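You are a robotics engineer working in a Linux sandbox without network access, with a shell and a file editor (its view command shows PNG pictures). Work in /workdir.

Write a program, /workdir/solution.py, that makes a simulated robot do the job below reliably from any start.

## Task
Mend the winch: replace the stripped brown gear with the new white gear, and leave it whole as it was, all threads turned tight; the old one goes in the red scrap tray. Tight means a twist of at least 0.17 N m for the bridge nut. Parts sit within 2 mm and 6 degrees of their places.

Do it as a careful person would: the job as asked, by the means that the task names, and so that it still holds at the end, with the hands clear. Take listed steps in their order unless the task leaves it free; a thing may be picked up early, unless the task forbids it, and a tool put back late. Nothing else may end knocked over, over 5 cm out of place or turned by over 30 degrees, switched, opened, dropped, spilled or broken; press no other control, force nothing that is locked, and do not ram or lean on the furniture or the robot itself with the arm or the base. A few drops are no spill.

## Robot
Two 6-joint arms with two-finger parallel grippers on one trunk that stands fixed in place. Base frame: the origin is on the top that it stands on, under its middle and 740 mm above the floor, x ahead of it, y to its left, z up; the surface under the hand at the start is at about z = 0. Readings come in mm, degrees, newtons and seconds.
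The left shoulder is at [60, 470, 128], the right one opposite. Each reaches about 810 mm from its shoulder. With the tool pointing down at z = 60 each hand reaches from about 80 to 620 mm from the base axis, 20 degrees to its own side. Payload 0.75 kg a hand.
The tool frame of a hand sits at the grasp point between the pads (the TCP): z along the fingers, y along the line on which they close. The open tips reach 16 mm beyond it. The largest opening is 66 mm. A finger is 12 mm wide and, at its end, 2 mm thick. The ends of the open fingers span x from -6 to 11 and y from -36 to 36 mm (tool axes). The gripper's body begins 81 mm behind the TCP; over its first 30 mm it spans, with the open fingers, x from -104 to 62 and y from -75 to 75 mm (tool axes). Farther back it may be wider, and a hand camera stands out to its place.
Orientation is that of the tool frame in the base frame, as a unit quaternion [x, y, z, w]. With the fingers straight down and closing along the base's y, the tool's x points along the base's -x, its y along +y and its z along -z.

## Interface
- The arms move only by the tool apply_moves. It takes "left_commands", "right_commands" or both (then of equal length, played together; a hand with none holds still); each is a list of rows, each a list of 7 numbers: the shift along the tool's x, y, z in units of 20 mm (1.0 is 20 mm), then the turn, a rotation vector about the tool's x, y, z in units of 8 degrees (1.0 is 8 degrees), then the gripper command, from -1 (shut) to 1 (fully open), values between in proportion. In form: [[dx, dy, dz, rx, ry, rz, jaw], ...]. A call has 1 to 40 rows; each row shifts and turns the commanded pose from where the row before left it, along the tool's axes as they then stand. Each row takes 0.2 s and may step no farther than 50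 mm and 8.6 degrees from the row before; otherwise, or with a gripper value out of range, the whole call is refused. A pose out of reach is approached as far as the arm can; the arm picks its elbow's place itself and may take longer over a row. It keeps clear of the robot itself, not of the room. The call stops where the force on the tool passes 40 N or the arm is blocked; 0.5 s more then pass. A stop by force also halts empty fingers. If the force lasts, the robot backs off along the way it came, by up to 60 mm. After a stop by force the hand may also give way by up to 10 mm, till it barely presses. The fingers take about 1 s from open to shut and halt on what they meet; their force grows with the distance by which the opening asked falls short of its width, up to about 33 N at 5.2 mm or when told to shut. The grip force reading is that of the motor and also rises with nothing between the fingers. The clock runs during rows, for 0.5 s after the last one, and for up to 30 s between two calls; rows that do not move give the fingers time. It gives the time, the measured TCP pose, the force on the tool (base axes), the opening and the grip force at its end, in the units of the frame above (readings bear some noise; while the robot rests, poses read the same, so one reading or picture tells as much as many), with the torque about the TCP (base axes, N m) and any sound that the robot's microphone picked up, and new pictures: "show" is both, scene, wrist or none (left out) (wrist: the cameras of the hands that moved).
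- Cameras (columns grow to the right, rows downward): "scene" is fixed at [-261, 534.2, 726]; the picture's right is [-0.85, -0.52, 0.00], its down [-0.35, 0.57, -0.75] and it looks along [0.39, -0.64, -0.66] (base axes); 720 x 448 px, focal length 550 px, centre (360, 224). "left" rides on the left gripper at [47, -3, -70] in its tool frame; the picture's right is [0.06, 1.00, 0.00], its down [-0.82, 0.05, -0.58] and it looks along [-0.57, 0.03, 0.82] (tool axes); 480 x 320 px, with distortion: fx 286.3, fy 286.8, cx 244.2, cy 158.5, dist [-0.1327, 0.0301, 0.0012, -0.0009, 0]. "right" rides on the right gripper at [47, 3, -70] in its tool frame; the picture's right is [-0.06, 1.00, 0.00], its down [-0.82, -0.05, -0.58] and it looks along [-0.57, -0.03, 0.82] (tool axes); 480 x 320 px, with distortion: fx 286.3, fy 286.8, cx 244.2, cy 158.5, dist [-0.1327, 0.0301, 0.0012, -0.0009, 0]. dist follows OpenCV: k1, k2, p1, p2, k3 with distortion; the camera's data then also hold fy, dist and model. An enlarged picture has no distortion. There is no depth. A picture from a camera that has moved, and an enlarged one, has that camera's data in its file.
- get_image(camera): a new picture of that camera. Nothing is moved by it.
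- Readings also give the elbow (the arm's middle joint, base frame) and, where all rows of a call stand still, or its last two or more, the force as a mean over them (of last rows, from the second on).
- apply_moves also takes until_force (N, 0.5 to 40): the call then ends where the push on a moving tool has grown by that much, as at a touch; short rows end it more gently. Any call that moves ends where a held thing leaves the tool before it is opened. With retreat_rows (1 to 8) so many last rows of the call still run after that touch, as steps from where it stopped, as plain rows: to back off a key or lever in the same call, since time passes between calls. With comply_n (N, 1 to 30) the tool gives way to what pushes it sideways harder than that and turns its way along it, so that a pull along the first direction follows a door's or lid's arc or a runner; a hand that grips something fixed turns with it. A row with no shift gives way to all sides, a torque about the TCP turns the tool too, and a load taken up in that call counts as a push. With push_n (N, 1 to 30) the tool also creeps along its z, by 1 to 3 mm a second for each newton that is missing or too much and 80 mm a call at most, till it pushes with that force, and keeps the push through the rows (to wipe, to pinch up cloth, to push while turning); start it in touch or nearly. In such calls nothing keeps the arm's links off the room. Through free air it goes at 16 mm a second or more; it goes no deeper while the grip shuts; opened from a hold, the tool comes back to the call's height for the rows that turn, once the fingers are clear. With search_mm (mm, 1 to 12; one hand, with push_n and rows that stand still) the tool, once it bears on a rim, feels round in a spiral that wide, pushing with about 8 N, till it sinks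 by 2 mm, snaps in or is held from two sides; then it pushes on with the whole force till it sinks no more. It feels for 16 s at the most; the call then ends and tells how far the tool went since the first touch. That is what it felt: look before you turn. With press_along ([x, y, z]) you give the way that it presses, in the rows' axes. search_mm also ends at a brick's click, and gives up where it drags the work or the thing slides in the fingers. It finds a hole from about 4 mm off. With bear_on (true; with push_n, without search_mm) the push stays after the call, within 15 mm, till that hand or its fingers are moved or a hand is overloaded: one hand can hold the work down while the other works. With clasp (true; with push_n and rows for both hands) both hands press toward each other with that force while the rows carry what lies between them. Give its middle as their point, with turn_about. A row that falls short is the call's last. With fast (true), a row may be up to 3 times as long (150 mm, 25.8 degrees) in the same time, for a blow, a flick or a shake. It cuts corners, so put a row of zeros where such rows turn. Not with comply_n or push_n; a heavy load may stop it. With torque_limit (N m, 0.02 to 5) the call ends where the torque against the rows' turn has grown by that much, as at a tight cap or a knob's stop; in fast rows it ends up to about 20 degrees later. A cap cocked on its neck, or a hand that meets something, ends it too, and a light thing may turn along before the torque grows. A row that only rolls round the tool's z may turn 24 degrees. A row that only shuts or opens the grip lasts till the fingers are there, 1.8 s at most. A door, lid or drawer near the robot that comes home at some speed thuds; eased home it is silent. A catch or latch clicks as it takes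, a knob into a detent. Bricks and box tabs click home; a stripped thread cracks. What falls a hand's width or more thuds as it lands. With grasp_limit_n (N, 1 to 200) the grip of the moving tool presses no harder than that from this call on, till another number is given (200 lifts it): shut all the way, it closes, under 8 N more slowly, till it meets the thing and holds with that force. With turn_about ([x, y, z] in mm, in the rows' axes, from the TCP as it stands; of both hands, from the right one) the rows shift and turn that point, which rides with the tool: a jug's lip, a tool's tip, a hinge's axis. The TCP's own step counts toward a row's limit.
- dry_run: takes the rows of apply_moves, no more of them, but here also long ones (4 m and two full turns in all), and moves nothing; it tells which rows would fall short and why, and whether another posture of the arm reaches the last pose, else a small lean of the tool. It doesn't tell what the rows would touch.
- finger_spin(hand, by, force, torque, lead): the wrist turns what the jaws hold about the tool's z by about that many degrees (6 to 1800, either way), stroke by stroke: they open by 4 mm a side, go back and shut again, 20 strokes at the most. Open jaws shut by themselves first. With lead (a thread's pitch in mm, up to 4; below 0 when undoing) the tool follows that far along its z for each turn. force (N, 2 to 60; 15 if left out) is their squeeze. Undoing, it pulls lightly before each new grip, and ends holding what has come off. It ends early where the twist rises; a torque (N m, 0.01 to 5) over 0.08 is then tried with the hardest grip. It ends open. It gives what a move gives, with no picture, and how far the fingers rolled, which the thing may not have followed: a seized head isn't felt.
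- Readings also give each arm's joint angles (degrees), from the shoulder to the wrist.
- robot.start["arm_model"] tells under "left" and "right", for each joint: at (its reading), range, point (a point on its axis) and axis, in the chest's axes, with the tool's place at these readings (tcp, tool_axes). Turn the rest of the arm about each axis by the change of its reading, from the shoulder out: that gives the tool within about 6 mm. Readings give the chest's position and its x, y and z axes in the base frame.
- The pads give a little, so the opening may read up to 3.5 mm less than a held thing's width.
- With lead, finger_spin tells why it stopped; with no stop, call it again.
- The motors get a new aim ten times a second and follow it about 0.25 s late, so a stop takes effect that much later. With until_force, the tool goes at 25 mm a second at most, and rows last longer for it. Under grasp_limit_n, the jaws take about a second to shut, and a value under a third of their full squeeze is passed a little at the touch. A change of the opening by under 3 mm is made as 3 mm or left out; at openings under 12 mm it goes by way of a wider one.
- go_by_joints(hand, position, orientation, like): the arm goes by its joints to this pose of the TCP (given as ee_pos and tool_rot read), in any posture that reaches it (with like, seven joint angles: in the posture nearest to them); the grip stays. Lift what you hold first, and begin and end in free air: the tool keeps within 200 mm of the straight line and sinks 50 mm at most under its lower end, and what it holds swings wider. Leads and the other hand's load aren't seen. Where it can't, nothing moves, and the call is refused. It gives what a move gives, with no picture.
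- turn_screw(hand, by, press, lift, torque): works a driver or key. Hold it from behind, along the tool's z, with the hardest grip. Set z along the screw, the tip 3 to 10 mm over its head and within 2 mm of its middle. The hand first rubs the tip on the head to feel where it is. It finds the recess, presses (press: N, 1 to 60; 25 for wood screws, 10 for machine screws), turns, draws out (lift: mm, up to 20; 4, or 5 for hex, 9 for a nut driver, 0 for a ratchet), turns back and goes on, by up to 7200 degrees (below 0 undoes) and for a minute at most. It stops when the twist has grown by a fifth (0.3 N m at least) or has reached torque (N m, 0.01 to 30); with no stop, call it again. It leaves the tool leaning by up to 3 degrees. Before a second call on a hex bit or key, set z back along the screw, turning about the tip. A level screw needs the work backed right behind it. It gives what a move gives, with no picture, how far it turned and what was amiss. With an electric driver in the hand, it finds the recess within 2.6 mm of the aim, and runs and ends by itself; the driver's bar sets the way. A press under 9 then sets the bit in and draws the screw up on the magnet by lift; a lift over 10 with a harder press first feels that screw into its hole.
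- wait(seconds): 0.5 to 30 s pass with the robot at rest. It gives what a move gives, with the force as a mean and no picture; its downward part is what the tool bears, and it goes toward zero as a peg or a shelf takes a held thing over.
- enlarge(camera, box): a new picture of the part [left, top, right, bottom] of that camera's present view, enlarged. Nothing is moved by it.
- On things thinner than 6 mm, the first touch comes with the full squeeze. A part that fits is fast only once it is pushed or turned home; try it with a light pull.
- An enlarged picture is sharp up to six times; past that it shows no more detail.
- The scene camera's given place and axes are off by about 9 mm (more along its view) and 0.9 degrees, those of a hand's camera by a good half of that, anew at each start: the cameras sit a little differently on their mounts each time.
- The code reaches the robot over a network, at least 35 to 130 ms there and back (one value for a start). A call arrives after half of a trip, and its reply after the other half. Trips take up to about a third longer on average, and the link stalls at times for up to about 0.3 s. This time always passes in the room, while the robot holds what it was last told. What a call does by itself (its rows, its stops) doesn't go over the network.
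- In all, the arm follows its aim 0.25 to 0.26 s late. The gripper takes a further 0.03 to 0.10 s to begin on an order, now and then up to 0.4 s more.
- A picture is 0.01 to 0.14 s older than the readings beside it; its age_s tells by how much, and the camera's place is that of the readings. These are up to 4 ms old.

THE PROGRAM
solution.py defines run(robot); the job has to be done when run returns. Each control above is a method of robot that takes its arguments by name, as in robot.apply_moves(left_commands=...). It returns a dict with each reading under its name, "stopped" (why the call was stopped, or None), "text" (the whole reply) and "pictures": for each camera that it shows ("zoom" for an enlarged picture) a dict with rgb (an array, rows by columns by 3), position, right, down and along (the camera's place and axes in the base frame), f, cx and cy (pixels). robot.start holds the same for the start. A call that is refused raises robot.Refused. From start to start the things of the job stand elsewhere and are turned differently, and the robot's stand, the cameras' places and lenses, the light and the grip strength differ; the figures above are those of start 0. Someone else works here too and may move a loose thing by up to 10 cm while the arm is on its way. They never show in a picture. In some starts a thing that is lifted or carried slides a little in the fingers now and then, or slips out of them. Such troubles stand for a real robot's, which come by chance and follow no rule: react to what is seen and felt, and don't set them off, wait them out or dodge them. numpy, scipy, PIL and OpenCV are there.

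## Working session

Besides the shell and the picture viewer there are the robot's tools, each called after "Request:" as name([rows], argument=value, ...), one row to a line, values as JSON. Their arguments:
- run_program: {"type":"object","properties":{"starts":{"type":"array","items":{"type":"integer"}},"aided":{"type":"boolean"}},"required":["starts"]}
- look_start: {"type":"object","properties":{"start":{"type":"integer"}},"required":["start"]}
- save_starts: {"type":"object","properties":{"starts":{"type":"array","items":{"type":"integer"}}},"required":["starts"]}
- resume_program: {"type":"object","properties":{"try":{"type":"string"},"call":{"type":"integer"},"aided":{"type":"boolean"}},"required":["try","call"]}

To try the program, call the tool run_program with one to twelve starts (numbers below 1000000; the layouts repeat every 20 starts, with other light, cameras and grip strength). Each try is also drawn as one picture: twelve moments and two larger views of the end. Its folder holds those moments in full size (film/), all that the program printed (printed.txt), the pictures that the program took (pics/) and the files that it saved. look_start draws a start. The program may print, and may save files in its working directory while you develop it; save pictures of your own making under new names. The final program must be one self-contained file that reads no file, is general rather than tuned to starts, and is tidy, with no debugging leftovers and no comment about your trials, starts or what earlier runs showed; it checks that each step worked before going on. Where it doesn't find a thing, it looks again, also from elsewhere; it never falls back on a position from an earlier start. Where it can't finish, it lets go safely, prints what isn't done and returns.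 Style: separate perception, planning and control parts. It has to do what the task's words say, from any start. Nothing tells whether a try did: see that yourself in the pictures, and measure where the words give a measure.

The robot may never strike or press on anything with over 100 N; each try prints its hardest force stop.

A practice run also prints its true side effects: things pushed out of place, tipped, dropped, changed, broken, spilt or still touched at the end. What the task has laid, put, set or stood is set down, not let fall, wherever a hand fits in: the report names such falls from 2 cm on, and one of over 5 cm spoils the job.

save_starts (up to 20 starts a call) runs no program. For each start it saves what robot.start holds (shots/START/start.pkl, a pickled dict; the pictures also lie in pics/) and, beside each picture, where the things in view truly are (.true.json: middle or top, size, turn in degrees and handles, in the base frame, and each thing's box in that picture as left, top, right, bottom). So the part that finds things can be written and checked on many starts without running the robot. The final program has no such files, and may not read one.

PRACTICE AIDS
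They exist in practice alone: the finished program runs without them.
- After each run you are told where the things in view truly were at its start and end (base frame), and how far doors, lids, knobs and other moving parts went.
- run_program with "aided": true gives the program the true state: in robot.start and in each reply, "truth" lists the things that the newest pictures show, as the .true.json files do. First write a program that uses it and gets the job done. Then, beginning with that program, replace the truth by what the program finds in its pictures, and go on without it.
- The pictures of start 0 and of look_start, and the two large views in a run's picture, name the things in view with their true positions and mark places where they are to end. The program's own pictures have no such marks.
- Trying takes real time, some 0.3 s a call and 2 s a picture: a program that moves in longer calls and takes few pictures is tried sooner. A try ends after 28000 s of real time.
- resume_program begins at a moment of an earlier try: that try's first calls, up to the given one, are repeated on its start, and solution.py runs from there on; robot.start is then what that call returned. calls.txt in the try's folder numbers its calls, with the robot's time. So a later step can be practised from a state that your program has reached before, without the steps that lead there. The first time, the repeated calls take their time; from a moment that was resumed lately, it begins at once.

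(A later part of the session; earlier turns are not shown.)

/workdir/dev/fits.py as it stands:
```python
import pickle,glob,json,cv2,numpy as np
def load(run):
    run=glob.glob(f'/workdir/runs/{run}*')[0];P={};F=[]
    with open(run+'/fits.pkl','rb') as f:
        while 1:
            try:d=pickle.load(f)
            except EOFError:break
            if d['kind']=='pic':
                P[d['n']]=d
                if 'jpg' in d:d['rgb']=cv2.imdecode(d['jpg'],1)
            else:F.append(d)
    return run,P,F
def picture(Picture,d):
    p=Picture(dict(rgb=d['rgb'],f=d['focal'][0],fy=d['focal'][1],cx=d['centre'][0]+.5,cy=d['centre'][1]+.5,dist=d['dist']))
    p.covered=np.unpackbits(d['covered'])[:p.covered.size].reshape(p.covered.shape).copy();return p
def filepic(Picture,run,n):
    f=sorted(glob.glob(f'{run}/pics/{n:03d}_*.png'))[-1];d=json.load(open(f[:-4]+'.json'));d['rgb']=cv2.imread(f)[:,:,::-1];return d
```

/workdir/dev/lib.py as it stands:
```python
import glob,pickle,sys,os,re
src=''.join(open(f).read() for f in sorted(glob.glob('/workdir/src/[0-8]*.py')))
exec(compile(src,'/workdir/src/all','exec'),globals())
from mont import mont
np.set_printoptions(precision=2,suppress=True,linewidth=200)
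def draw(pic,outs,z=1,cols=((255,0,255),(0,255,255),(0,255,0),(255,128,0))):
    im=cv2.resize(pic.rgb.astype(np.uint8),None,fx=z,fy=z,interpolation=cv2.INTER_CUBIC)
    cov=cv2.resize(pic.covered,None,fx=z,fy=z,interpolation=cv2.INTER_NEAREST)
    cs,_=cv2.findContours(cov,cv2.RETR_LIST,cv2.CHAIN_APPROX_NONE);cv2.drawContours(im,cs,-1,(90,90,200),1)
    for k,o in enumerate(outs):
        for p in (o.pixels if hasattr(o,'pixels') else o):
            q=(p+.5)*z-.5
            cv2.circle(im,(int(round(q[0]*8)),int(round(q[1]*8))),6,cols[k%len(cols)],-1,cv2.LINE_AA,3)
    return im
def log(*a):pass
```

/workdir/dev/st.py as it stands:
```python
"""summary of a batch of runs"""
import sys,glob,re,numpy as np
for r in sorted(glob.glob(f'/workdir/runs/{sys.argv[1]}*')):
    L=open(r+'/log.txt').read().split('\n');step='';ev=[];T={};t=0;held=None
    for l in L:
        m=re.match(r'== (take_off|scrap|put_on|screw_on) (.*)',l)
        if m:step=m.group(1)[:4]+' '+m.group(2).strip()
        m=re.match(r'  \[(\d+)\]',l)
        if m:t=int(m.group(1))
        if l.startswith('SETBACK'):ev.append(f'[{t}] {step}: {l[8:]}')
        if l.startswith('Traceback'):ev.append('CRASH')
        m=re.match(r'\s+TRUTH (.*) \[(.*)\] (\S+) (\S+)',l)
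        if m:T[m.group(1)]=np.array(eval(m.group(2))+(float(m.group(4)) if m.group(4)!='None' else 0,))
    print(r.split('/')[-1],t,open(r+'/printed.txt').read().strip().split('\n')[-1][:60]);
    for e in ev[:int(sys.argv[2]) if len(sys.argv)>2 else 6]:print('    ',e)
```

Request:
run_program(starts=[173,174,175,176,177,178,179,180,181,182,183,184], aided=true)

```text
start 173: the program ran to its end; ended at 1262 s after 563 calls; force stops 0; side effects: none; picture: runs/040_start173/film.png
truly, at the start (base frame, mm): white gear middle [452.0, -165.0, 20.0], turned -132.0 degrees; green gear middle [335.0, -50.0, 56.0], turned -90.0 degrees; red gear middle [335.0, -90.0, 72.0], turned -90.0 degrees; bearing bridge middle [335.0, -50.0, 76.0], turned -90.0 degrees; winch drum middle [335.0, -90.0, 92.0], turned -90.0 degrees; bridge nut middle [335.0, 36.0, 87.0], turned -90.0 degrees; bridge nut middle [335.0, -136.0, 87.0], turned -90.0 degrees; stripped brown gear middle [335.0, -10.0, 51.0], turned -90.0 degrees; scrap tray top [366.0, 213.0, 4.0], turned -54.0 degrees; red scrap tray middle [366.0, 213.0, 14.0], turned -54.0 degrees; leaflet middle [652.0, -124.0, 133.0], turned -91.0 degrees
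truly, at the end (base frame, mm): white gear middle [335.0, -10.0, 51.0], turned -93.0 degrees; green gear middle [335.0, -50.0, 56.0], turned -86.0 degrees; red gear middle [335.0, -90.0, 72.0], turned -78.0 degrees; bearing bridge middle [335.0, -50.0, 76.0], turned -90.0 degrees; winch drum middle [335.0, -90.0, 92.0], turned -73.0 degrees; bridge nut middle [335.0, 36.0, 88.0], turned 110.0 degrees; bridge nut middle [335.0, -136.0, 88.0], turned 118.0 degrees; stripped brown gear middle [370.0, 211.0, 24.0], turned -82.0 degrees; scrap tray top [366.0, 213.0, 4.0], turned -54.0 degrees; red scrap tray middle [366.0, 213.0, 14.0], turned -54.0 degrees
The winch is mended.

start 174: the program ran to its end; ended at 1159 s after 536 calls; force stops 0; side effects: none; picture: runs/040_start174/film.png
truly, at the start (base frame, mm): white gear middle [271.0, -280.0, 20.0], turned -133.0 degrees; green gear middle [285.0, -50.0, 56.0], turned -90.0 degrees; red gear middle [285.0, -90.0, 72.0], turned -90.0 degrees; bearing bridge middle [285.0, -50.0, 76.0], turned -90.0 degrees; winch drum middle [285.0, -90.0, 92.0], turned -90.0 degrees; bridge nut middle [285.0, 36.0, 87.0], turned -90.0 degrees; bridge nut middle [285.0, -136.0, 87.0], turned -90.0 degrees; stripped brown gear middle [285.0, -10.0, 51.0], turned -90.0 degrees; scrap tray top [348.0, 245.0, 4.0], turned -61.0 degrees; leaflet middle [575.0, -54.0, 133.0], turned -95.0 degrees; red scrap tray middle [348.0, 245.0, 14.0], turned -61.0 degrees
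truly, at the end (base frame, mm): white gear middle [285.0, -10.0, 51.0], turned -104.0 degrees; green gear middle [285.0, -50.0, 56.0], turned -87.0 degrees; red gear middle [285.0, -90.0, 72.0], turned -90.0 degrees; bearing bridge middle [285.0, -50.0, 76.0], turned -90.0 degrees; winch drum middle [285.0, -90.0, 92.0], turned -90.0 degrees; bridge nut middle [285.0, 36.0, 88.0], turned 125.0 degrees; bridge nut middle [285.0, -136.0, 88.0], turned 99.0 degrees; stripped brown gear middle [355.0, 242.0, 24.0], turned -36.0 degrees; scrap tray top [348.0, 245.0, 4.0], turned -61.0 degrees; red scrap tray middle [348.0, 245.0, 14.0], turned -61.0 degrees
The winch is mended.

start 175: the program ran to its end; ended at 1079 s after 471 calls; force stops 1, the hardest at 40 N; side effects: none; picture: runs/040_start175/film.png
truly, at the start (base frame, mm): white gear middle [182.0, -267.0, 20.0], turned -52.0 degrees; green gear middle [135.0, -50.0, 56.0], turned -90.0 degrees; red gear middle [135.0, -90.0, 72.0], turned -90.0 degrees; bearing bridge middle [135.0, -50.0, 76.0], turned -90.0 degrees; winch drum middle [135.0, -90.0, 92.0], turned -90.0 degrees; bridge nut middle [135.0, 36.0, 87.0], turned -90.0 degrees; bridge nut middle [135.0, -136.0, 87.0], turned -90.0 degrees; stripped brown gear middle [135.0, -10.0, 51.0], turned -90.0 degrees; scrap tray top [158.0, 204.0, 4.0], turned -89.0 degrees; leaflet middle [446.0, 28.0, 133.0], turned -92.0 degrees; red scrap tray middle [158.0, 204.0, 14.0], turned -89.0 degrees
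truly, at the end (base frame, mm): white gear middle [135.0, -10.0, 51.0], turned -22.0 degrees; green gear middle [135.0, -50.0, 56.0], turned -90.0 degrees; red gear middle [135.0, -90.0, 72.0], turned -73.0 degrees; bearing bridge middle [135.0, -51.0, 76.0], turned -90.0 degrees; winch drum middle [135.0, -90.0, 92.0], turned -73.0 degrees; bridge nut middle [135.0, 36.0, 88.0], turned 108.0 degrees; bridge nut middle [135.0, -136.0, 88.0], turned 135.0 degrees; stripped brown gear middle [160.0, 202.0, 24.0], turned -69.0 degrees; scrap tray top [158.0, 204.0, 4.0], turned -89.0 degrees; red scrap tray middle [158.0, 204.0, 14.0], turned -89.0 degrees
The winch is mended.

start 176: the program ran to its end; ended at 1067 s after 491 calls; force stops 0; side effects: none; picture: runs/040_start176/film.png
truly, at the start (base frame, mm): white gear middle [110.0, -223.0, 20.0], turned 72.0 degrees; green gear middle [135.0, -50.0, 56.0], turned -90.0 degrees; red gear middle [135.0, -90.0, 72.0], turned -90.0 degrees; bearing bridge middle [135.0, -50.0, 76.0], turned -90.0 degrees; winch drum middle [135.0, -90.0, 92.0], turned -90.0 degrees; bridge nut middle [135.0, 36.0, 87.0], turned -90.0 degrees; bridge nut middle [135.0, -136.0, 87.0], turned -90.0 degrees; stripped brown gear middle [135.0, -10.0, 51.0], turned -90.0 degrees; scrap tray top [169.0, 261.0, 4.0], turned -92.0 degrees; leaflet middle [436.0, -109.0, 133.0], turned -94.0 degrees; red scrap tray middle [169.0, 261.0, 14.0], turned -92.0 degrees
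truly, at the end (base frame, mm): white gear middle [135.0, -10.0, 51.0], turned 92.0 degrees; green gear middle [135.0, -50.0, 56.0], turned -93.0 degrees; red gear middle [135.0, -90.0, 72.0], turned -86.0 degrees; bearing bridge middle [134.0, -50.0, 76.0], turned -90.0 degrees; winch drum middle [135.0, -90.0, 92.0], turned -90.0 degrees; bridge nut middle [135.0, 36.0, 88.0], turned 135.0 degrees; bridge nut middle [135.0, -136.0, 88.0], turned 130.0 degrees; stripped brown gear middle [170.0, 260.0, 24.0], turned -62.0 degrees; scrap tray top [169.0, 261.0, 4.0], turned -92.0 degrees; red scrap tray middle [169.0, 261.0, 14.0], turned -92.0 degrees; leaflet middle [436.0, -109.0, 133.0], turned -94.0 degrees
The winch is mended.

start 177: the program ran to its end; ended at 1054 s after 490 calls; force stops 0; side effects: none; picture: runs/040_start177/film.png
truly, at the start (base frame, mm): white gear middle [266.0, -226.0, 20.0], turned -58.0 degrees; green gear middle [235.0, -50.0, 56.0], turned -90.0 degrees; red gear middle [235.0, -90.0, 72.0], turned -90.0 degrees; bearing bridge middle [235.0, -50.0, 76.0], turned -90.0 degrees; winch drum middle [235.0, -90.0, 92.0], turned -90.0 degrees; bridge nut middle [235.0, 36.0, 87.0], turned -90.0 degrees; bridge nut middle [235.0, -136.0, 87.0], turned -90.0 degrees; stripped brown gear middle [235.0, -10.0, 51.0], turned -90.0 degrees; scrap tray top [218.0, 261.0, 4.0], turned -76.0 degrees; leaflet middle [541.0, -100.0, 133.0], turned -95.0 degrees; red scrap tray middle [218.0, 261.0, 14.0], turned -76.0 degrees
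truly, at the end (base frame, mm): white gear middle [235.0, -10.0, 51.0], turned -23.0 degrees; green gear middle [235.0, -50.0, 56.0], turned -90.0 degrees; red gear middle [235.0, -90.0, 72.0], turned -90.0 degrees; bearing bridge middle [235.0, -50.0, 76.0], turned -90.0 degrees; winch drum middle [235.0, -90.0, 92.0], turned -90.0 degrees; bridge nut middle [235.0, 36.0, 88.0], turned 146.0 degrees; bridge nut middle [235.0, -136.0, 88.0], turned 118.0 degrees; stripped brown gear middle [218.0, 259.0, 24.0], turned -53.0 degrees; scrap tray top [218.0, 261.0, 4.0], turned -76.0 degrees; red scrap tray middle [218.0, 261.0, 14.0], turned -76.0 degrees
The winch is mended.

start 178: the program ran to its end; ended at 1184 s after 521 calls; force stops 0; side effects: none; picture: runs/040_start178/film.png
truly, at the start (base frame, mm): white gear middle [350.0, -294.0, 20.0], turned -92.0 degrees; green gear middle [235.0, -50.0, 56.0], turned -90.0 degrees; red gear middle [235.0, -90.0, 72.0], turned -90.0 degrees; bearing bridge middle [235.0, -50.0, 76.0], turned -90.0 degrees; winch drum middle [235.0, -90.0, 92.0], turned -90.0 degrees; bridge nut middle [235.0, 36.0, 87.0], turned -90.0 degrees; bridge nut middle [235.0, -136.0, 87.0], turned -90.0 degrees; stripped brown gear middle [235.0, -10.0, 51.0], turned -90.0 degrees; scrap tray top [246.0, 280.0, 4.0], turned -111.0 degrees; leaflet middle [519.0, -33.0, 133.0], turned -85.0 degrees; red scrap tray middle [246.0, 280.0, 14.0], turned -111.0 degrees
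truly, at the end (base frame, mm): white gear middle [235.0, -10.0, 51.0], turned -76.0 degrees; green gear middle [235.0, -50.0, 56.0], turned -60.0 degrees; red gear middle [235.0, -90.0, 72.0], turned -107.0 degrees; bearing bridge middle [235.0, -50.0, 76.0], turned -90.0 degrees; winch drum middle [235.0, -90.0, 92.0], turned -109.0 degrees; bridge nut middle [235.0, 36.0, 88.0], turned 139.0 degrees; bridge nut middle [235.0, -136.0, 88.0], turned 118.0 degrees; stripped brown gear middle [249.0, 281.0, 24.0], turned -45.0 degrees; scrap tray top [246.0, 280.0, 4.0], turned -111.0 degrees; red scrap tray middle [246.0, 280.0, 14.0], turned -111.0 degrees
The winch is mended.

start 179: the program ran to its end; ended at 1149 s after 519 calls; force stops 0; side effects: none; picture: runs/040_start179/film.png
truly, at the start (base frame, mm): white gear middle [371.0, -199.0, 20.0], turned 101.0 degrees; green gear middle [235.0, 0.0, 56.0], turned -90.0 degrees; red gear middle [235.0, -40.0, 72.0], turned -90.0 degrees; bearing bridge middle [235.0, 0.0, 76.0], turned -90.0 degrees; winch drum middle [235.0, -40.0, 92.0], turned -90.0 degrees; bridge nut middle [235.0, 86.0, 87.0], turned -90.0 degrees; bridge nut middle [235.0, -86.0, 87.0], turned -90.0 degrees; stripped brown gear middle [235.0, 40.0, 51.0], turned -90.0 degrees; leaflet middle [554.0, 16.0, 133.0], turned -89.0 degrees; red scrap tray middle [227.0, 298.0, 14.0], turned -99.0 degrees
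truly, at the end (base frame, mm): white gear middle [235.0, 40.0, 51.0], turned 122.0 degrees; green gear middle [235.0, 0.0, 56.0], turned -91.0 degrees; red gear middle [235.0, -40.0, 72.0], turned -90.0 degrees; bearing bridge middle [235.0, -1.0, 76.0], turned -90.0 degrees; winch drum middle [235.0, -41.0, 92.0], turned -90.0 degrees; bridge nut middle [235.0, 86.0, 88.0], turned 127.0 degrees; bridge nut middle [235.0, -86.0, 88.0], turned 120.0 degrees; stripped brown gear middle [228.0, 297.0, 24.0], turned -44.0 degrees; scrap tray top [227.0, 298.0, 4.0], turned -99.0 degrees; red scrap tray middle [227.0, 298.0, 14.0], turned -99.0 degrees
The winch is mended.

start 180: the program ran to its end; ended at 1015 s after 470 calls; force stops 0; side effects: none; picture: runs/040_start180/film.png
truly, at the start (base frame, mm): white gear middle [148.0, -236.0, 20.0], turned 168.0 degrees; green gear middle [135.0, -50.0, 56.0], turned -90.0 degrees; red gear middle [135.0, -90.0, 72.0], turned -90.0 degrees; bearing bridge middle [135.0, -50.0, 76.0], turned -90.0 degrees; winch drum middle [135.0, -90.0, 92.0], turned -90.0 degrees; bridge nut middle [135.0, 36.0, 87.0], turned -90.0 degrees; bridge nut middle [135.0, -136.0, 87.0], turned -90.0 degrees; stripped brown gear middle [135.0, -10.0, 51.0], turned -90.0 degrees; scrap tray top [186.0, 271.0, 4.0], turned -67.0 degrees; leaflet middle [425.0, -14.0, 133.0], turned -87.0 degrees; red scrap tray middle [186.0, 271.0, 14.0], turned -67.0 degrees
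truly, at the end (base frame, mm): white gear middle [135.0, -10.0, 51.0], turned -169.0 degrees; green gear middle [135.0, -50.0, 56.0], turned -85.0 degrees; red gear middle [135.0, -90.0, 72.0], turned -90.0 degrees; bearing bridge middle [135.0, -50.0, 76.0], turned -90.0 degrees; winch drum middle [135.0, -90.0, 92.0], turned -90.0 degrees; bridge nut middle [135.0, 36.0, 88.0], turned 136.0 degrees; bridge nut middle [135.0, -136.0, 88.0], turned 107.0 degrees; stripped brown gear middle [189.0, 271.0, 24.0], turned -54.0 degrees; scrap tray top [186.0, 271.0, 4.0], turned -67.0 degrees; red scrap tray middle [186.0, 271.0, 14.0], turned -67.0 degrees
The winch is mended.

start 181: the program ran to its end; ended at 1091 s after 519 calls; force stops 0; side effects: none; picture: runs/040_start181/film.png
truly, at the start (base frame, mm): white gear middle [150.0, -312.0, 20.0], turned -54.0 degrees; green gear middle [185.0, -100.0, 56.0], turned -90.0 degrees; red gear middle [185.0, -140.0, 72.0], turned -90.0 degrees; bearing bridge middle [185.0, -100.0, 76.0], turned -90.0 degrees; winch drum middle [185.0, -140.0, 92.0], turned -90.0 degrees; bridge nut middle [185.0, -14.0, 87.0], turned -90.0 degrees; bridge nut middle [185.0, -186.0, 87.0], turned -90.0 degrees; stripped brown gear middle [185.0, -60.0, 51.0], turned -90.0 degrees; scrap tray top [360.0, 175.0, 4.0], turned -55.0 degrees; leaflet middle [453.0, -182.0, 133.0], turned -80.0 degrees; red scrap tray middle [360.0, 175.0, 14.0], turned -55.0 degrees
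truly, at the end (base frame, mm): white gear middle [185.0, -60.0, 51.0], turned -27.0 degrees; green gear middle [185.0, -100.0, 56.0], turned -99.0 degrees; red gear middle [185.0, -140.0, 72.0], turned -89.0 degrees; bearing bridge middle [185.0, -101.0, 76.0], turned -90.0 degrees; winch drum middle [185.0, -140.0, 92.0], turned -91.0 degrees; bridge nut middle [185.0, -14.0, 88.0], turned 122.0 degrees; bridge nut middle [185.0, -186.0, 88.0], turned 116.0 degrees; stripped brown gear middle [357.0, 182.0, 24.0], turned -68.0 degrees; scrap tray top [360.0, 175.0, 4.0], turned -55.0 degrees; leaflet middle [453.0, -182.0, 133.0], turned -80.0 degrees; red scrap tray middle [360.0, 175.0, 14.0], turned -55.0 degrees
The winch is mended.

start 182: the program ran to its end; ended at 1150 s after 534 calls; force stops 0; side effects: none; picture: runs/040_start182/film.png
truly, at the start (base frame, mm): white gear middle [277.0, -171.0, 20.0], turned 58.0 degrees; green gear middle [185.0, 0.0, 56.0], turned -90.0 degrees; red gear middle [185.0, -40.0, 72.0], turned -90.0 degrees; bearing bridge middle [185.0, 0.0, 76.0], turned -90.0 degrees; winch drum middle [185.0, -40.0, 92.0], turned -90.0 degrees; bridge nut middle [185.0, 86.0, 87.0], turned -90.0 degrees; bridge nut middle [185.0, -86.0, 87.0], turned -90.0 degrees; stripped brown gear middle [185.0, 40.0, 51.0], turned -90.0 degrees; scrap tray top [175.0, 242.0, 4.0], turned -110.0 degrees; leaflet middle [482.0, -38.0, 133.0], turned -85.0 degrees; red scrap tray middle [175.0, 242.0, 14.0], turned -110.0 degrees
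truly, at the end (base frame, mm): white gear middle [185.0, 40.0, 51.0], turned 108.0 degrees; green gear middle [185.0, 0.0, 56.0], turned -96.0 degrees; red gear middle [185.0, -40.0, 72.0], turned -90.0 degrees; bearing bridge middle [185.0, 0.0, 76.0], turned -90.0 degrees; winch drum middle [185.0, -40.0, 92.0], turned -92.0 degrees; bridge nut middle [185.0, 86.0, 88.0], turned 146.0 degrees; bridge nut middle [185.0, -86.0, 87.0], turned 125.0 degrees; stripped brown gear middle [174.0, 244.0, 24.0], turned -61.0 degrees; scrap tray top [175.0, 242.0, 4.0], turned -110.0 degrees; red scrap tray middle [175.0, 242.0, 14.0], turned -110.0 degrees
The winch is mended.

start 183: the program ran to its end; ended at 1041 s after 452 calls; force stops 0; side effects: none; picture: runs/040_start183/film.png
truly, at the start (base frame, mm): white gear middle [265.0, -263.0, 20.0], turned 177.0 degrees; green gear middle [235.0, -50.0, 56.0], turned -90.0 degrees; red gear middle [235.0, -90.0, 72.0], turned -90.0 degrees; bearing bridge middle [235.0, -50.0, 76.0], turned -90.0 degrees; winch drum middle [235.0, -90.0, 92.0], turned -90.0 degrees; bridge nut middle [235.0, 36.0, 87.0], turned -90.0 degrees; bridge nut middle [235.0, -136.0, 87.0], turned -90.0 degrees; stripped brown gear middle [235.0, -10.0, 51.0], turned -90.0 degrees; scrap tray top [293.0, 222.0, 4.0], turned -90.0 degrees; leaflet middle [461.0, -85.0, 133.0], turned -83.0 degrees; red scrap tray middle [293.0, 222.0, 14.0], turned -90.0 degrees
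truly, at the end (base frame, mm): white gear middle [235.0, -10.0, 51.0], turned -141.0 degrees; green gear middle [235.0, -50.0, 56.0], turned -86.0 degrees; red gear middle [235.0, -90.0, 72.0], turned -90.0 degrees; bearing bridge middle [235.0, -51.0, 76.0], turned -90.0 degrees; winch drum middle [235.0, -91.0, 92.0], turned -90.0 degrees; bridge nut middle [235.0, 36.0, 88.0], turned 149.0 degrees; bridge nut middle [235.0, -136.0, 88.0], turned 119.0 degrees; stripped brown gear middle [295.0, 217.0, 24.0], turned -46.0 degrees; scrap tray top [293.0, 222.0, 4.0], turned -90.0 degrees; red scrap tray middle [293.0, 222.0, 14.0], turned -90.0 degrees
The winch is mended.

start 184: the program ran to its end; ended at 1003 s after 459 calls; force stops 0; side effects: none; picture: runs/040_start184/film.png
truly, at the start (base frame, mm): white gear middle [348.0, -349.0, 20.0], turned 82.0 degrees; green gear middle [285.0, -100.0, 56.0], turned -90.0 degrees; red gear middle [285.0, -140.0, 72.0], turned -90.0 degrees; bearing bridge middle [285.0, -100.0, 76.0], turned -90.0 degrees; winch drum middle [285.0, -140.0, 92.0], turned -90.0 degrees; bridge nut middle [285.0, -14.0, 87.0], turned -90.0 degrees; bridge nut middle [285.0, -186.0, 87.0], turned -90.0 degrees; stripped brown gear middle [285.0, -60.0, 51.0], turned -90.0 degrees; scrap tray top [299.0, 144.0, 4.0], turned -87.0 degrees; leaflet middle [584.0, -159.0, 133.0], turned -83.0 degrees
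truly, at the end (base frame, mm): white gear middle [285.0, -60.0, 51.0], turned 156.0 degrees; green gear middle [285.0, -100.0, 56.0], turned -90.0 degrees; red gear middle [285.0, -140.0, 72.0], turned -90.0 degrees; bearing bridge middle [285.0, -100.0, 76.0], turned -90.0 degrees; winch drum middle [285.0, -140.0, 92.0], turned -90.0 degrees; bridge nut middle [285.0, -14.0, 88.0], turned 128.0 degrees; bridge nut middle [285.0, -186.0, 88.0], turned -116.0 degrees; stripped brown gear middle [301.0, 142.0, 24.0], turned -75.0 degrees; scrap tray top [299.0, 144.0, 4.0], turned -87.0 degrees; red scrap tray middle [299.0, 144.0, 14.0], turned -87.0 degrees
The winch is mended.
```

```bash
cd /workdir; cp -r src dev/src_v6; python3 dev/st.py 040 | cut -c1-220; n=$(grep -n "passed its limit" runs/040_start175/log.txt | head -1 | cut -d: -f1); head -$((n+4)) runs/040_start175/log.txt | grep -v "fit#\|TRUTH leaf" | tail -16 | sed -E 's/ +/ /g' | cut -c1-230; grep -h "out of reach" runs/040*/log.txt | sed -E 's/ +/ /g' | cut -c1-300 | head
```

```text
040_start173 1262 The winch is mended.
     [536] scra brown gear: the brown gear is not seen where it should be
040_start174 1159 The winch is mended.
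     [540] put_ white gear: the white gear is not seen where it should be
040_start175 1079 The winch is mended.
     [602] put_ red gear: the red gear slipped out of the fingers
     [693] scre near nut: the near nut is not seen where it should be
040_start176 1067 The winch is mended.
     [539] put_ white gear: the white gear is not seen where it should be
040_start177 1054 The winch is mended.
040_start178 1184 The winch is mended.
     [589] put_ green gear: the green gear is not seen where it should be
     [619] put_ green gear: the green gear is not seen where it should be
     [645] put_ green gear: the green gear is not seen where it should be
040_start179 1149 The winch is mended.
     [558] put_ white gear: the white gear slipped out of the fingers
     [590] put_ white gear: the white gear slipped out of the fingers
040_start180 1015 The winch is mended.
040_start181 1091 The winch is mended.
040_start182 1150 The winch is mended.
040_start183 1041 The winch is mended.
040_start184 1003 The winch is mended.
 [725] l tool [ 50.4 170. 20.1] tilt [0.1 0.2] yaw -61.7 lag [ 4.8 -2.9 2.4 -0.1 0. 0.4] F [ 0.7 -1.8 4.2] M [ 0.13 -0.03 -0.01] w 46.8 0.1 
 miss [-0.3 -0.3 -0.1]
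 TRUTH bridge nut0 [50.0, 175.0, 8.0] 12.0 0
 [726] l tool [ 51. 170.3 19.7] tilt [ 0.1 -0.2] yaw -61.9 lag [ 5.4 -2.6 2. -0.1 -0.4 0.2] F [ 1.9 -1.4 3.9] M [ 0.1 0.04 -0.08] w 23.2 33.3 
== lift near nut
 TRUTH bridge nut0 [49.0, 176.0, 19.0] 12.0 0
 [728] l tool [ 51. 170.6 31.2] tilt [ 0.4 -0.3] yaw -61.8 lag [ 3.8 4.2 -5.9 1.5 -0.3 0.2] F [ 0.9 1. -5.9] M [-0.13 0.03 0.01] w 23.2 33.2 
== start_nut near nut 
== offer 
 TRUTH bridge nut0 [134.0, 36.0, 112.0] 115.0 1
 [734] l tool [138. 34.9 125.4] tilt [-0.3 -0.1] yaw 40.2 lag [ 1.2 -1.6 2.7 0.1 -0.2 -0.1] F [-1.2 -1. 4.3] M [0.09 0. 0.1 ] w 23.2 32.9 
 TRUTH bridge nut0 [136.0, 35.0, 99.0] 115.0 1
 [736] l tool [138.9 34.4 112.3] tilt [-0.5 -0.1] yaw 40.2 lag [ 0.2 -2.2 2.2 0. 0. 0.1] F [-0.5 -1.7 3.9] M [0.1 0.1 0.2] w 23.2 33.2 
 TRUTH bridge nut0 [135.0, 36.0, 93.0] 116.0 0
 [737] l tool [138.2 35. 106.3] tilt [-0.1 -0.1] yaw 40.1 lag [ 2.5 -1.8 13.3 0.4 -0. 0. ] F [ 1.2 -4.3 1.1] M [ 0.14 0.02 -0.01] w 23.2 33.6 stopped in row 4 (left hand): the force on the tool passed its limit at 40 N (the readin
 gap 4.8 [-0.1 0.9] 0.3
```

```bash
cd /workdir; f=runs/040_start178/log.txt; a=$(grep -n "== put_on green" $f | head -1 | cut -d: -f1); b=$(grep -n "== lift green" $f | tail -1 | cut -d: -f1); sed -n ${a},${b}p $f | grep -E "TRUTH (green|red g|winch|bear|bridge)|^==|SETBACK|merit|fallen|grasp|places" | sed -E 's/ +/ /g' | cut -c1-110 | uniq | head -70
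```

```text
== put_on green gear
 grasp green gear [47.4 0. 0. ] [ 0 0 23] 36.0 0.0
== take_hold 
 merit green gear 0.93 [ 276.4 -234.1 -0.8] 0.8 -42
 merit green gear 1.18 [ 281.5 -230.3 -2.2] 0.3 -42
 TRUTH green gear [328.0, -265.0, 15.0] -130.0 0
 merit green gear 0.17 [ 279.8 -229. -2. ] 0.4 -42
 places green gear 1 [ 332. -260.]
 merit green gear 0.09 [ 280.3 -226.3 -1. ] 0.1 -42
 merit green gear 0.87 [ 323.5 -263.6 1. ] 0.3 0
SETBACK the green gear is not seen where it should be
== back_off
== locate green gear
== inspect green gear 
 places green gear 1 [ 332. -266.]
 merit green gear 0.06 [ 287.5 -235.4 -1.4] 0.1 -42
 merit green gear 0.75 [ 324.5 -263.1 -0.1] 0.3 0
 places green gear 1 [ 332. -266.]
 merit green gear 0.77 [ 331.1 -270.3 0.1] 0.5 0
 merit green gear 0.87 [ 325.7 -265.6 0.4] 0.4 0
 merit green gear 1.11 [ 331.2 -263.2 -2.5] 0.2 0
 merit green gear 0.87 [ 323.1 -269.7 -3.3] 12.8 -55
 merit green gear 0.88 [ 323.7 -268.1 1.5] 13.4 -54
 merit green gear 0.8 [ 326.3 -272.8 -3. ] 13.6 -54
 merit green gear 0.76 [ 326.8 -261.7 0.3] 0.7 3
 merit green gear 0.82 [ 326. -265.6 -0.3] 0.3 3
 merit green gear 1.12 [ 331.2 -263.1 -2.8] 0.1 3
 merit green gear 0.8 [ 330.6 -265.7 30.6] 95.1 -56
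 merit green gear 0.77 [ 329.1 -257.4 27.9] 89.7 -56
 merit green gear 0.74 [ 336.6 -270.6 24.7] 94.4 -60
 merit green gear 0.94 [ 324.4 -267.7 23.8] 132.7 129
 merit green gear 0.81 [ 321.6 -271.2 17.9] 132.0 129
 merit green gear 0.86 [ 323.5 -273.1 20.9] 133.5 129
 merit green gear 0.92 [ 321.5 -270.9 31.3] 172.2 -15
 merit green gear 1.05 [ 320.4 -262.5 32.7] 172.4 -15
 merit green gear 0.94 [ 328.7 -268.8 24.4] 177.9 -14
 fallen green gear 3 0.97 [ 320.4 -262.5 32.7] [ 13. -3. -99.] 172.4
== put_on green gear
 grasp green gear [-31.7 2.6 32.9] [-0. -0. 3.8] 80.0 1.2
== take_hold 
 merit green gear 1.03 [ 319.7 -257.5 35. ] 172.8 -15
 merit green gear 0.23 [ 316.8 -251.4 35.2] 172.2 -15
SETBACK the green gear is not seen where it should be
== back_off
== locate green gear
== inspect green gear 
 places green gear 1 [ 329. -263.]
 merit green gear 0.88 [ 324. -266.4 3.3] 0.7 -15
 merit green gear 0.73 [ 326.8 -260. -2.7] 1.2 0
 places green gear 1 [ 329. -263.]
 merit green gear 1.02 [ 330.7 -263.1 0.1] 0.4 -14
 merit green gear 0.87 [ 324.6 -261.7 4.1] 0.9 -15
 merit green gear 0.86 [ 330. -264.3 4.6] 0.4 -15
 merit green gear 0.71 [ 323.7 -269. 9.3] 166.5 -21
 merit green gear 1.07 [ 330.4 -264.7 12.2] 170.4 -20
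 merit green gear 1.05 [ 329.8 -264.6 12.6] 173.5 -21
 merit green gear 1.06 [ 330.8 -262.9 -0.5] 0.1 -71
 merit green gear 0.87 [ 324.9 -261.9 2.4] 0.9 -71
 merit green gear 1.07 [ 330.8 -262.7 -2.1] 0.2 -71
 merit green gear 0.79 [ 326.6 -261.4 30.5] 93.1 -50
 merit green gear 0.73 [ 326.9 -256.5 28.6] 90.4 -55
 merit green gear 0.66 [ 329.9 -262.4 33.1] 91.1 -51
 merit green gear 0.98 [ 319.2 -270.9 31.5] 140.8 120
 merit green gear 0.9 [ 320.6 -261.5 28.8] 133.6 115
 merit green gear 0.8 [ 322.5 -272.4 22.6] 132.0 119
 merit green gear 1.04 [ 320. -271. 34.3] 174.4 149
 merit green gear 0.99 [ 318.2 -262.4 34.5] 174.5 149
 merit green gear 0.98 [ 328. -275.6 33.7] 174.3 149
 fallen green gear 3 1.0 [ 320. -271. 34.3] [ 7. 7. -100.] 174.4
 merit red gear 0.0 [ 262.8 -337.5 -3.1] 0.5 -57
```

```bash
cd /workdir; f=runs/040_start178/log.txt; a=$(grep -n "== put_on green" $f | head -1 | cut -d: -f1); sed -n "${a},\$p" $f | grep -E "fit#.*fit_part|\[[0-9]+\] r|fallen|SETB" | sed -E 's/ +/ /g; s/ lag .*//; s/ sd .*//' | cut -c1-100 | sed -n 8,24p; cat dev/crop.py; sed -n 120,181p src/40_plan.py
```

```text
 fit#77 fit_part n=131 sup=0.09 [-3.5 2.2 1.3 0.1 -0.1 -0. ]
 fit#77 fit_part n=75 sup=0.59 [-8.5 -3.6 1. -0.3 0.1 0. ]
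SETBACK the green gear is not seen where it should be
 [593] r tool [ 284.6 -230.1 148.5] tilt [ 0.2 -0. ] yaw 47.1
 [595] r tool [ 255.3 -258.4 149. ] tilt [ 0. -0.2] yaw 47.0
 fit#78 fit_part n=138 sup=0.05 [ 7.9 0.3 0.9 -0. -0. -0. ]
 fit#78 fit_part n=138 sup=0.47 [-7.5 2.9 -0.1 -0.3 -0. 0. ]
 [596] r tool [ 298.8 -288.5 149.7] tilt [-0.3 0. ] yaw 37.2
 [599] r tool [ 293. -259.4 149.4] tilt [ 0.1 -0.1] yaw -8.3
 [604] r tool [ 326.7 -303.6 148.8] tilt [0.1 0. ] yaw 81.8
 fit#79 fit_part n=138 sup=0.48 [-0.9 -4.3 0.1 0.4 -0.1 0. ]
 fit#80 fit_part n=138 sup=0.59 [-6.3 0.4 0.4 -0.3 0.2 0. ]
 fit#81 fit_part n=138 sup=0.79 [-0.8 2.8 -2.5 0.1 -0.1 -0. ]
 fit#79 fit_part n=138 sup=0.63 [-0.9 -8.5 -5.1 -2.8 3. -0. ]
 fit#80 fit_part n=138 sup=0.62 [-1.7 -7.9 0. -2. -3.4 0. ]
 fit#81 fit_part n=138 sup=0.58 [ 3.4 -7.7 -4.8 -1.3 -5. -0. ]
 fit#79 fit_part n=138 sup=0.46 [-4.8 3. 0.8 -0.3 -0.6 -0. ]
"""crop.py RUN:n[:who-index] ... : enlarged crops round the fits of pictures"""
import sys;sys.path.insert(0,'/workdir/dev')
from lib import *
from fits import *
I=[];C={};half=int(os.environ.get('H',60));z=int(os.environ.get('Z',3))
for a in sys.argv[1:]:
    r,n,*k=a.split(':');n=int(n)
    if r not in C:C[r]=load(r)
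    run,P,F=C[r];p=picture(Picture,P[n]);fs=[f for f in F if f['n']==n and f['who'] not in('sight_winch','calibrate')]
    f=fs[int(k[0])] if k else max(fs,key=lambda f:f['support']*len(f['pixels']));c=np.clip(p.project(carry(f['frame'],(0,0,7))).astype(int),half,p.size-half)
    p.rgb=255*(p.rgb/255)**float(os.environ.get('G',1))
    im=draw(p,[f['pixels']] if os.environ.get('O') else [],z)[(c[1]-half)*z:(c[1]+half)*z,(c[0]-half)*z:(c[0]+half)*z].copy();cv2.putText(im,a[-9:],(4,16),0,.5,(255,0,255),1);I.append(im)
mont(I,'/workdir/pics/m.png',max(1,1500//I[0].shape[1]))
    best, found = np.max(scores, 0) * allowed, []
    for _ in range(count):
        cell = np.unravel_index(best.argmax(), best.shape)
        if best[cell] < 0.15:
            break
        found.append((float(best[cell]), upright([*CELLS[cell], 0], yaws[np.argmax([s[cell] for s in scores])])))
        best = best * (np.linalg.norm(CELLS - CELLS[cell], axis=-1) > max(breadth, 0.2 * length))
    return found


def collar_shade(view, frame):
    """By how much a nut's collar, were it here, is darker on the camera's side than the faces next to it."""
    frame, radial = view.lens @ frame, ring(36)
    radial = radial[radial @ unit(inverse(frame)[:3, 3] * [1, 1, 0]) > 0.45]
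    points = (COLLAR[0] + np.arange(-2.5, 3.6, 0.3))[:, None, None] * radial + EZ * COLLAR[1] / 2
    grey = np.log(view.picture.sample(view.picture.project(carry(frame, points))).mean((1, 2)) + 3)
    return np.max(np.minimum(grey[:-12], grey[12:]) - grey[6:-6])


class Patch:
    """The rays of a view round a part, and whether each shows its colour. Known things hide it or may look alike."""

    def __init__(self, view, part, frame, margin, known):
        lens, self.part = view.lens, part
        radius, step = max(part.length, part.breadth) / 2 + margin, max(part.breadth, part.length / 4) / 16
        offsets = np.mgrid[-radius:radius:step, -radius:radius:step, :1].reshape(3, -1).T
        points = carry(lens @ frame, part.middle) + offsets[np.linalg.norm(offsets, axis=1) < radius]
        pixels, seen = view.sees(points)
        rays, shown = unit(points[seen]), view.shown(part.tone, pixels[None])[0, seen]
        self.depth, colour = cast([(solids, lens @ place) for solids, place in known], rays)
        ratio = np.log(colour / part.solids[0].colour)
        alike = np.isfinite(self.depth) & (ratio.std(1) < 0.12) & (np.abs(ratio.mean(1)) < 1)
        self.eye, self.rays = inverse(lens)[:3, 3], rays @ lens[:3, :3]
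        self.wanted, self.unwanted = shown * ~alike, 1 - shown

    def areas(self, frames):
        """For each frame, the area that the part's shape and its colour have in common, and that they cover."""
        turns = frames[:, :3, :3]
        eyes, rays = (self.eye - frames[:, None, :3, 3]) @ turns, self.rays @ turns
        hit = np.any([solid.hit(eyes, rays) < self.depth for solid in self.part.solids], 0)
        return np.array([hit @ self.wanted, self.wanted.sum() + hit @ self.unwanted + 5])


def overlap(patches, frames):
    """How well the part's shape covers its colour at each of these frames, up to 1."""
    common, covered = sum(patch.areas(frames) for patch in patches)
    return common / covered


def best_overlap(patches, frame, sigma):
    """The frame with the best overlap round this one, for these spreads of shifts and turns."""
    random, middle, best = np.random.default_rng(0), pose(patches[0].part.middle), frame[None]
    shift, swing = np.array(sigma[:3]), np.array(sigma[3:])
    for share in 0.8 ** np.arange(8 + 3 * np.count_nonzero(swing)):
        trials = best[random.integers(len(best), size=100 + 60 * np.count_nonzero(swing))] @ middle
        spread = random.normal(size=(len(trials), 6)) * random.uniform(0.3, 1, (len(trials), 1)) * share
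        trials[:, :3, 3] += spread[:, :3] * shift
        trials[:, :3, :3] = turn(spread[:, 3:] * swing * share ** 0.5) @ trials[:, :3, :3]
        trials = np.concatenate([best, trials @ inverse(middle)])
        moved = np.linalg.norm((trials - frame)[:, :3] @ middle[:, 3] / shift, axis=1)
        best = trials[np.argsort(0.01 * moved ** 2 - overlap(patches, trials))[:int(4 + 26 * share)]]
    return best[0]
```

```bash
cd /workdir; H=75 Z=3 O=1 python3 dev/crop.py 040_start178:79:0 040_start178:80:0 040_start178:81:0; cat src/30_vision.py | sed -n 60,214p
```

```text
        return cv2.remap(image, pixels.astype(np.float32), None, cv2.INTER_LINEAR, borderMode=cv2.BORDER_REPLICATE)


def cast(bodies, rays):
    """Distance to and colour of what each ray from the camera meets first.

    A body is a pair: its solids and its pose in the camera's frame.
    """
    depth = np.full(len(rays), np.inf)
    colour = np.tile(np.array(TABLE, float), (len(rays), 1))
    for solids, frame in bodies:
        eye, local = inverse(frame)[:3, 3], rays @ frame[:3, :3]
        for solid in solids:
            distance = solid.hit(eye, local)
            nearer = distance < depth
            if nearer.any():
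                depth[nearer], colour[nearer] = distance[nearer], solid.colour
    return depth, colour


class Outline:
    """The edge points of a body that a picture should show, with the colour step across each."""

    def __init__(self, picture, solids, frame, others=()):
        eye = inverse(frame)[:3, 3]
        pieces = [(p, t, np.full(len(p), i)) for i, solid in enumerate(solids) for p, t in solid.edges(eye)]
        points, along, owner = (np.concatenate(part) for part in zip(*pieces))
        seen = carry(frame, points)
        pixels = picture.project(seen)
        tangent = picture.project(carry(frame, points + 0.2 * along)) - pixels
        normal = unit(tangent)[:, ::-1] * [1, -1]
        bodies = [(solids, frame), *others]
        distance = np.linalg.norm(seen, axis=1)
        keep = (seen[:, 2] > 20) & picture.shows(pixels) & (cast(bodies, unit(seen))[0] > distance - 0.3)
        keep &= np.linalg.norm(tangent, axis=1) * distance > 0.05 * picture.focal[0]
        aside = normal * (0.7 * picture.focal[0] / distance)[:, None]
        before, after = (cast(bodies, picture.rays(pixels + side * aside))[1] for side in (-1, 1))
        self.points, self.pixels, self.normal, self.owner = points[keep], pixels[keep], normal[keep], owner[keep]
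        self.step = np.log((after[keep] + 15) / (before[keep] + 15))
        self.scale = picture.focal[0] / np.median(distance)

    def response(self, gradient):
        """How well relative colour gradients (point, place, channel) agree with the expected steps."""
        step_light = self.step.mean(1)
        step_hue = self.step - step_light[:, None]
        size = np.linalg.norm(step_hue, axis=1)
        light = gradient.mean(-1)
        hue = np.einsum("npc,nc->np", gradient, unit(step_hue))
        signed = light * np.sign(step_light)[:, None]
        light = np.where((np.abs(step_light) > 0.9)[:, None], np.maximum(signed, 0), np.abs(light))
        trust = np.clip(size / 0.4, 0, 1)[:, None]
        return np.maximum(0, 1.5 * trust * hue + (1 - 0.6 * trust) * light)

    def profiles(self, picture, reach):
        """Edge response along each point's normal, at whole pixels from -reach to reach."""
        offsets = np.arange(-reach - 1, reach + 2)
        line = self.pixels[:, None] + offsets[None, :, None] * self.normal[:, None]
        tangent = self.normal[:, None, ::-1] * [1, -1]
        colours = sum(picture.sample(line + k * tangent) for k in (-1.2, 0, 1.2)) / 3
        level = cv2.blur(colours, (7, 1), borderType=cv2.BORDER_REPLICATE)[:, 1:-1] + 20
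        response = self.response((colours[:, 2:] - colours[:, :-2]) / level)
        return response * picture.shows(line[:, 1:-1], 1)


def edge_peaks(response, count=4):
    """Places (in pixels from the middle) and strengths of the best few maxima of each profile."""
    left, middle, right = response[:, :-2], response[:, 1:-1], response[:, 2:]
    peaks = np.where((middle >= left) & (middle > right) & (left > 0) & (right > 0), middle, 0)
    order = np.argsort(-peaks, axis=1)[:, :count]
    left, middle, right, peaks = (np.take_along_axis(a, order, 1) for a in (left, middle, right, peaks))
    fine = 0.5 * (right - left) / np.maximum(2 * middle - left - right, 1e-6)
    return order + 1 - response.shape[1] // 2 + np.clip(fine, -0.5, 0.5), peaks


class Fit:
    """The pose of a body that best explains a picture's edges.

    The guess may be wrong by a shift and a turn in the axes of pivot, with the spreads in sigma.
    support is the share of the expected edge points that were found; covariance is the doubt that is left.
    """

    def __init__(self, picture, solids, guess, pivot, sigma, others=(), search=True):
        self.picture, self.solids, self.guess, self.pivot, self.others = picture, solids, guess, pivot, others
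        self.sigma = np.array(sigma, float)
        self.twist, self.covariance = np.zeros(6), np.diag(self.sigma ** 2)
        self.support, self.count = 0.0, 0
        for breadth in (1.0, 0.35) if search else ():
            self.search(breadth)
        for widths in ((2.5, 1.8, 1.3), (1.5, 1.0, 0.8, 0.7)):
            self.refine(widths)

    def moved(self, twist):
        return self.pivot @ twisted(np.eye(4), twist) @ inverse(self.pivot) @ self.guess

    @property
    def frame(self):
        return self.moved(self.twist)

    @property
    def evidence(self):
        """By how many the edge points that were found outnumber those that were not."""
        return self.count * (2 * self.support - 1)

    def linearise(self):
        """The outline at the present pose, and how far each part of a twist moves its points."""
        self.outline = outline = Outline(self.picture, self.solids, self.frame, self.others)
        self.count = len(outline.points)
        moves = [self.picture.project(carry(self.moved(self.twist + 0.05 * e), outline.points)) - outline.pixels
                 for e in np.eye(6)]
        return outline, np.einsum("kni,ni->nk", np.array(moves), outline.normal) / 0.05

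    def search(self, breadth):
        """Move to the best of many random twists, narrowing in on it."""
        outline, slope = self.linearise()
        if self.count < 12:
            return
        spread = breadth * self.sigma
        reach = int(np.clip(2.6 * np.percentile(np.linalg.norm(slope * spread, axis=1), 80), 5, 70))
        response = outline.profiles(self.picture, reach)
        response = (response / (response + 0.12)).astype(np.float32)
        rows = np.arange(self.count)[::max(1, self.count // 220)]
        random = np.random.default_rng(0)
        best = np.zeros((1, 6))
        for share in (1.0, 0.5, 0.3, 0.15, 0.08):
            blur = max(0.7, 0.1 * share * reach)
            table = cv2.GaussianBlur(cv2.dilate(response, np.ones((1, 2 * int(blur / 2) + 1))), (0, 1), blur)
            trials = best[random.integers(len(best), size=2500)] + random.normal(size=(2500, 6)) * spread * share
            trials[:len(best)] = best
            place = np.clip(np.rint(trials @ slope[rows].T).astype(int) + reach, 0, 2 * reach)
            score = table[rows, place].mean(1) - 0.003 * (((trials + self.twist) / self.sigma) ** 2).sum(1)
            best = trials[np.argsort(-score)[:max(1, int(60 * share))]]
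        self.twist = self.twist + best[0]

    def refine(self, widths):
        """Least squares on the nearest strong edges, with a window that narrows."""
        outline, slope = self.linearise()
        if self.count < 12:
            self.support = 0.0
            return
        places, strengths = edge_peaks(outline.profiles(self.picture, 7))
        strengths = strengths ** 2 / (strengths ** 2 + 0.07 ** 2)
        change, rows = np.zeros(6), np.arange(self.count)
        for width in np.repeat(widths, 2):
            misfit = places - (slope @ change)[:, None]
            merit = strengths * np.exp(-0.5 * (misfit / width) ** 2)
            choice = merit.argmax(1)
            weight = merit[rows, choice]
            information = (slope.T * weight) @ slope + np.diag(self.sigma ** -2.0)
            pull = slope.T @ (weight * misfit[rows, choice]) - (self.twist + change) / self.sigma ** 2
            change = change + np.linalg.solve(information, pull)
        self.twist = self.twist + change
        self.covariance = np.linalg.inv(information)
        self.weight, self.misfit = weight, misfit[rows, choice]
        self.support = float(np.mean(weight > 0.15))
```

View /workdir/pics/m.png

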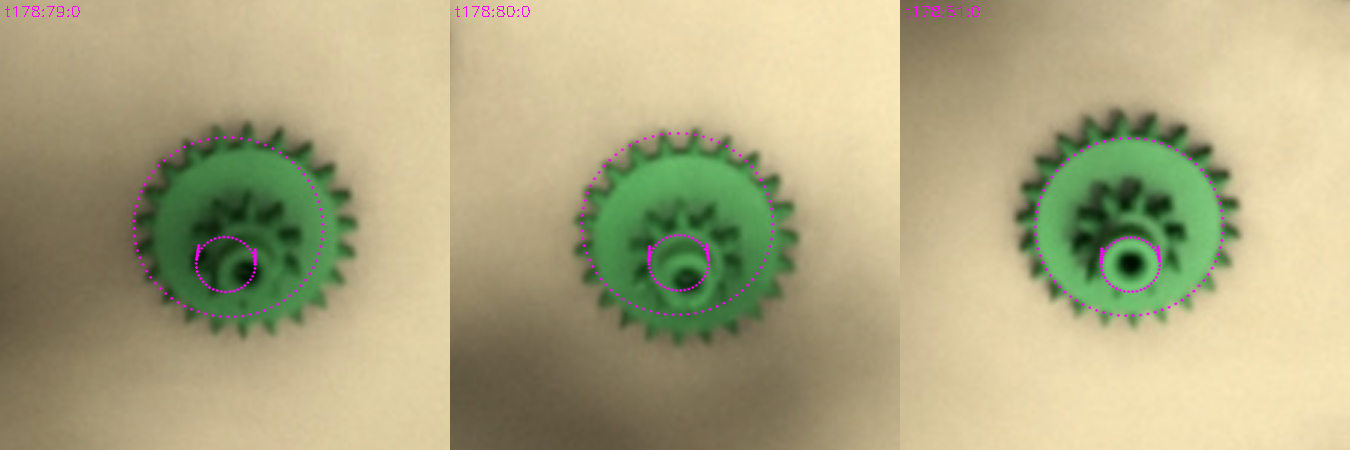

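```bash
cd /workdir; grep -n "search=" src/*; ls dev/*.py | tr '\n' ' '; cat dev/off.py
```

```text
src/30_vision.py:141:    def __init__(self, picture, solids, guess, pivot, sigma, others=(), search=True):
dev/base0.py dev/bundle.py dev/cal1.py dev/cal2.py dev/cal3.py dev/col1.py dev/col2.py dev/crop.py dev/ed.py dev/feas.py dev/feas2.py dev/fing0.py dev/fing1.py dev/fing2.py dev/fing3.py dev/fits.py dev/fol.py dev/fric1.py dev/fric2.py dev/geo1.py dev/geo2.py dev/geo3.py dev/hole1.py dev/hooks.py dev/iou1.py dev/kin1.py dev/lay.py dev/lib.py dev/mast1.py dev/merit1.py dev/merit2.py dev/mont.py dev/moves.py dev/near1.py dev/nut2.py dev/nut3.py dev/nutp.py dev/off.py dev/ov.py dev/plan1.py dev/plan2.py dev/rec1.py dev/rt1.py dev/set1.py dev/show.py dev/slid.py dev/st.py dev/sv1.py dev/sv2.py dev/sv3.py dev/t_a.py dev/t_b.py dev/t_bias.py dev/t_cal.py dev/t_data.py dev/t_dis.py dev/t_drop.py dev/t_fric.py dev/t_mast.py dev/t_set.py dev/t_survey.py dev/t_tort.py dev/twin1.py dev/twin2.py """rebuild worlds and views from logged runs"""
import sys;sys.path.insert(0,'/workdir/dev')
from lib import *
from fits import *
class FakeArm: pass
def checkpoint(run,name): return pickle.load(open(glob.glob(f'/workdir/runs/{run}*')[0]+f'/cp_{name}.pkl','rb'))
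class FakeView(View):
    def __init__(s,pic,tool,mount,tone):
        s.picture,s._tool,s.held,s.classes=pic,tool,[],None
        s.arm=FakeArm();s.arm.mount,s.arm.table_tone=mount,tone
    tool=property(lambda s:s._tool)
def world_of(cp,state=None):
    w=World([np.array([60,470,128.]),np.array([60,-470,128.])]);w.__dict__.update(cp['world'])
    for n,p in cp['parts'].items():
        for k in ('frame','fitted','gripped','in_hand'):setattr(w.parts[n],k,p[k])
    if state:
        for n,(f,fit,ih) in state['parts'].items():w.parts[n].frame,w.parts[n].fitted,w.parts[n].in_hand=f,fit,ih
    return w
def view_of(cp,P,f):
    st=f['state'];lens=f['others'][0]@inverse(st['winch'])
    side=min(st['arms'],key=lambda s:np.linalg.norm((inverse(st['arms'][s][1]@inverse(st['arms'][s][0]))-inverse(lens))[:3,3]))
    tone=[a[0]['table_tone'] for a in cp['arms'] if a[0]['side']==side][0]
    return FakeView(picture(Picture,P[f['n']]),inverse(lens)@st['arms'][side][1],st['arms'][side][1],tone)
```

```bash
cd /workdir; cat dev/rec1.py; cat dev/fits.py | head -30; du -sh runs; df -h /workdir | tail -1
```

```text
import sys,time;sys.path.insert(0,'/workdir/dev')
from off import *
def test(r,name,ns,cpn='survey'):
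    run,P,F=load(r);cp=checkpoint(r,cpn);V=[]
    for n in ns:
        f=[f for f in F if f['n']==n and f['who'] in('fit_part','fit_edges')][0];V.append(view_of(cp,P,f))
    w=world_of(cp,f['state']);part=w.parts[name];part.fitted=False
    fp=w.fit_part
    def lf(v,p,fr,s=None):
        r=fp(v,p,fr,s)
        if len(sys.argv)>1:print('    ',round(r[0],2),r[1][:3,3],round(tilt_of(r[1])))
        return r
    w.fit_part=lf
    sp=w.coloured_spots(V[-1],part);t=time.time()
    m,fr=w.recognise(V,part,sp[0]);print(r,name,ns,[s[:3,3] for s in sp],round(m,2),fr[:3,3],fr[:3,2],round(tilt_of(fr)),round(time.time()-t,1))
    return w,part,fr,cp,P,F
if __name__=='__main__':
    print({n:p.rests for n,p in make_parts().items()})
    w,part,fr,cp,P,F=test('030_start123','far nut',(35,36,37))
    part.frame=fr
    for n in (38,39,40,31,32,33):
        f=[f for f in F if f['n']==n and f['who']=='fit_part'][0];v=view_of(cp,P,f);part.frame=fr
        print(n,w.fit_part(v,part,fr,[3,3,2,.7,.7,3])[0],w.sight_loose(v,part),part.frame[:3,3])
import pickle,glob,json,cv2,numpy as np
def load(run):
    run=glob.glob(f'/workdir/runs/{run}*')[0];P={};F=[]
    with open(run+'/fits.pkl','rb') as f:
        while 1:
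            try:d=pickle.load(f)
            except EOFError:break
            if d['kind']=='pic':
                P[d['n']]=d
                if 'jpg' in d:d['rgb']=cv2.imdecode(d['jpg'],1)
            else:F.append(d)
    return run,P,F
def picture(Picture,d):
    p=Picture(dict(rgb=d['rgb'],f=d['focal'][0],fy=d['focal'][1],cx=d['centre'][0]+.5,cy=d['centre'][1]+.5,dist=d['dist']))
    p.covered=np.unpackbits(d['covered'])[:p.covered.size].reshape(p.covered.shape).copy();return p
def filepic(Picture,run,n):
    f=sorted(glob.glob(f'{run}/pics/{n:03d}_*.png'))[-1];d=json.load(open(f[:-4]+'.json'));d['rgb']=cv2.imread(f)[:,:,::-1];return d
8.7G	runs
/dev/vda        252G   11G   72G  13% /
```

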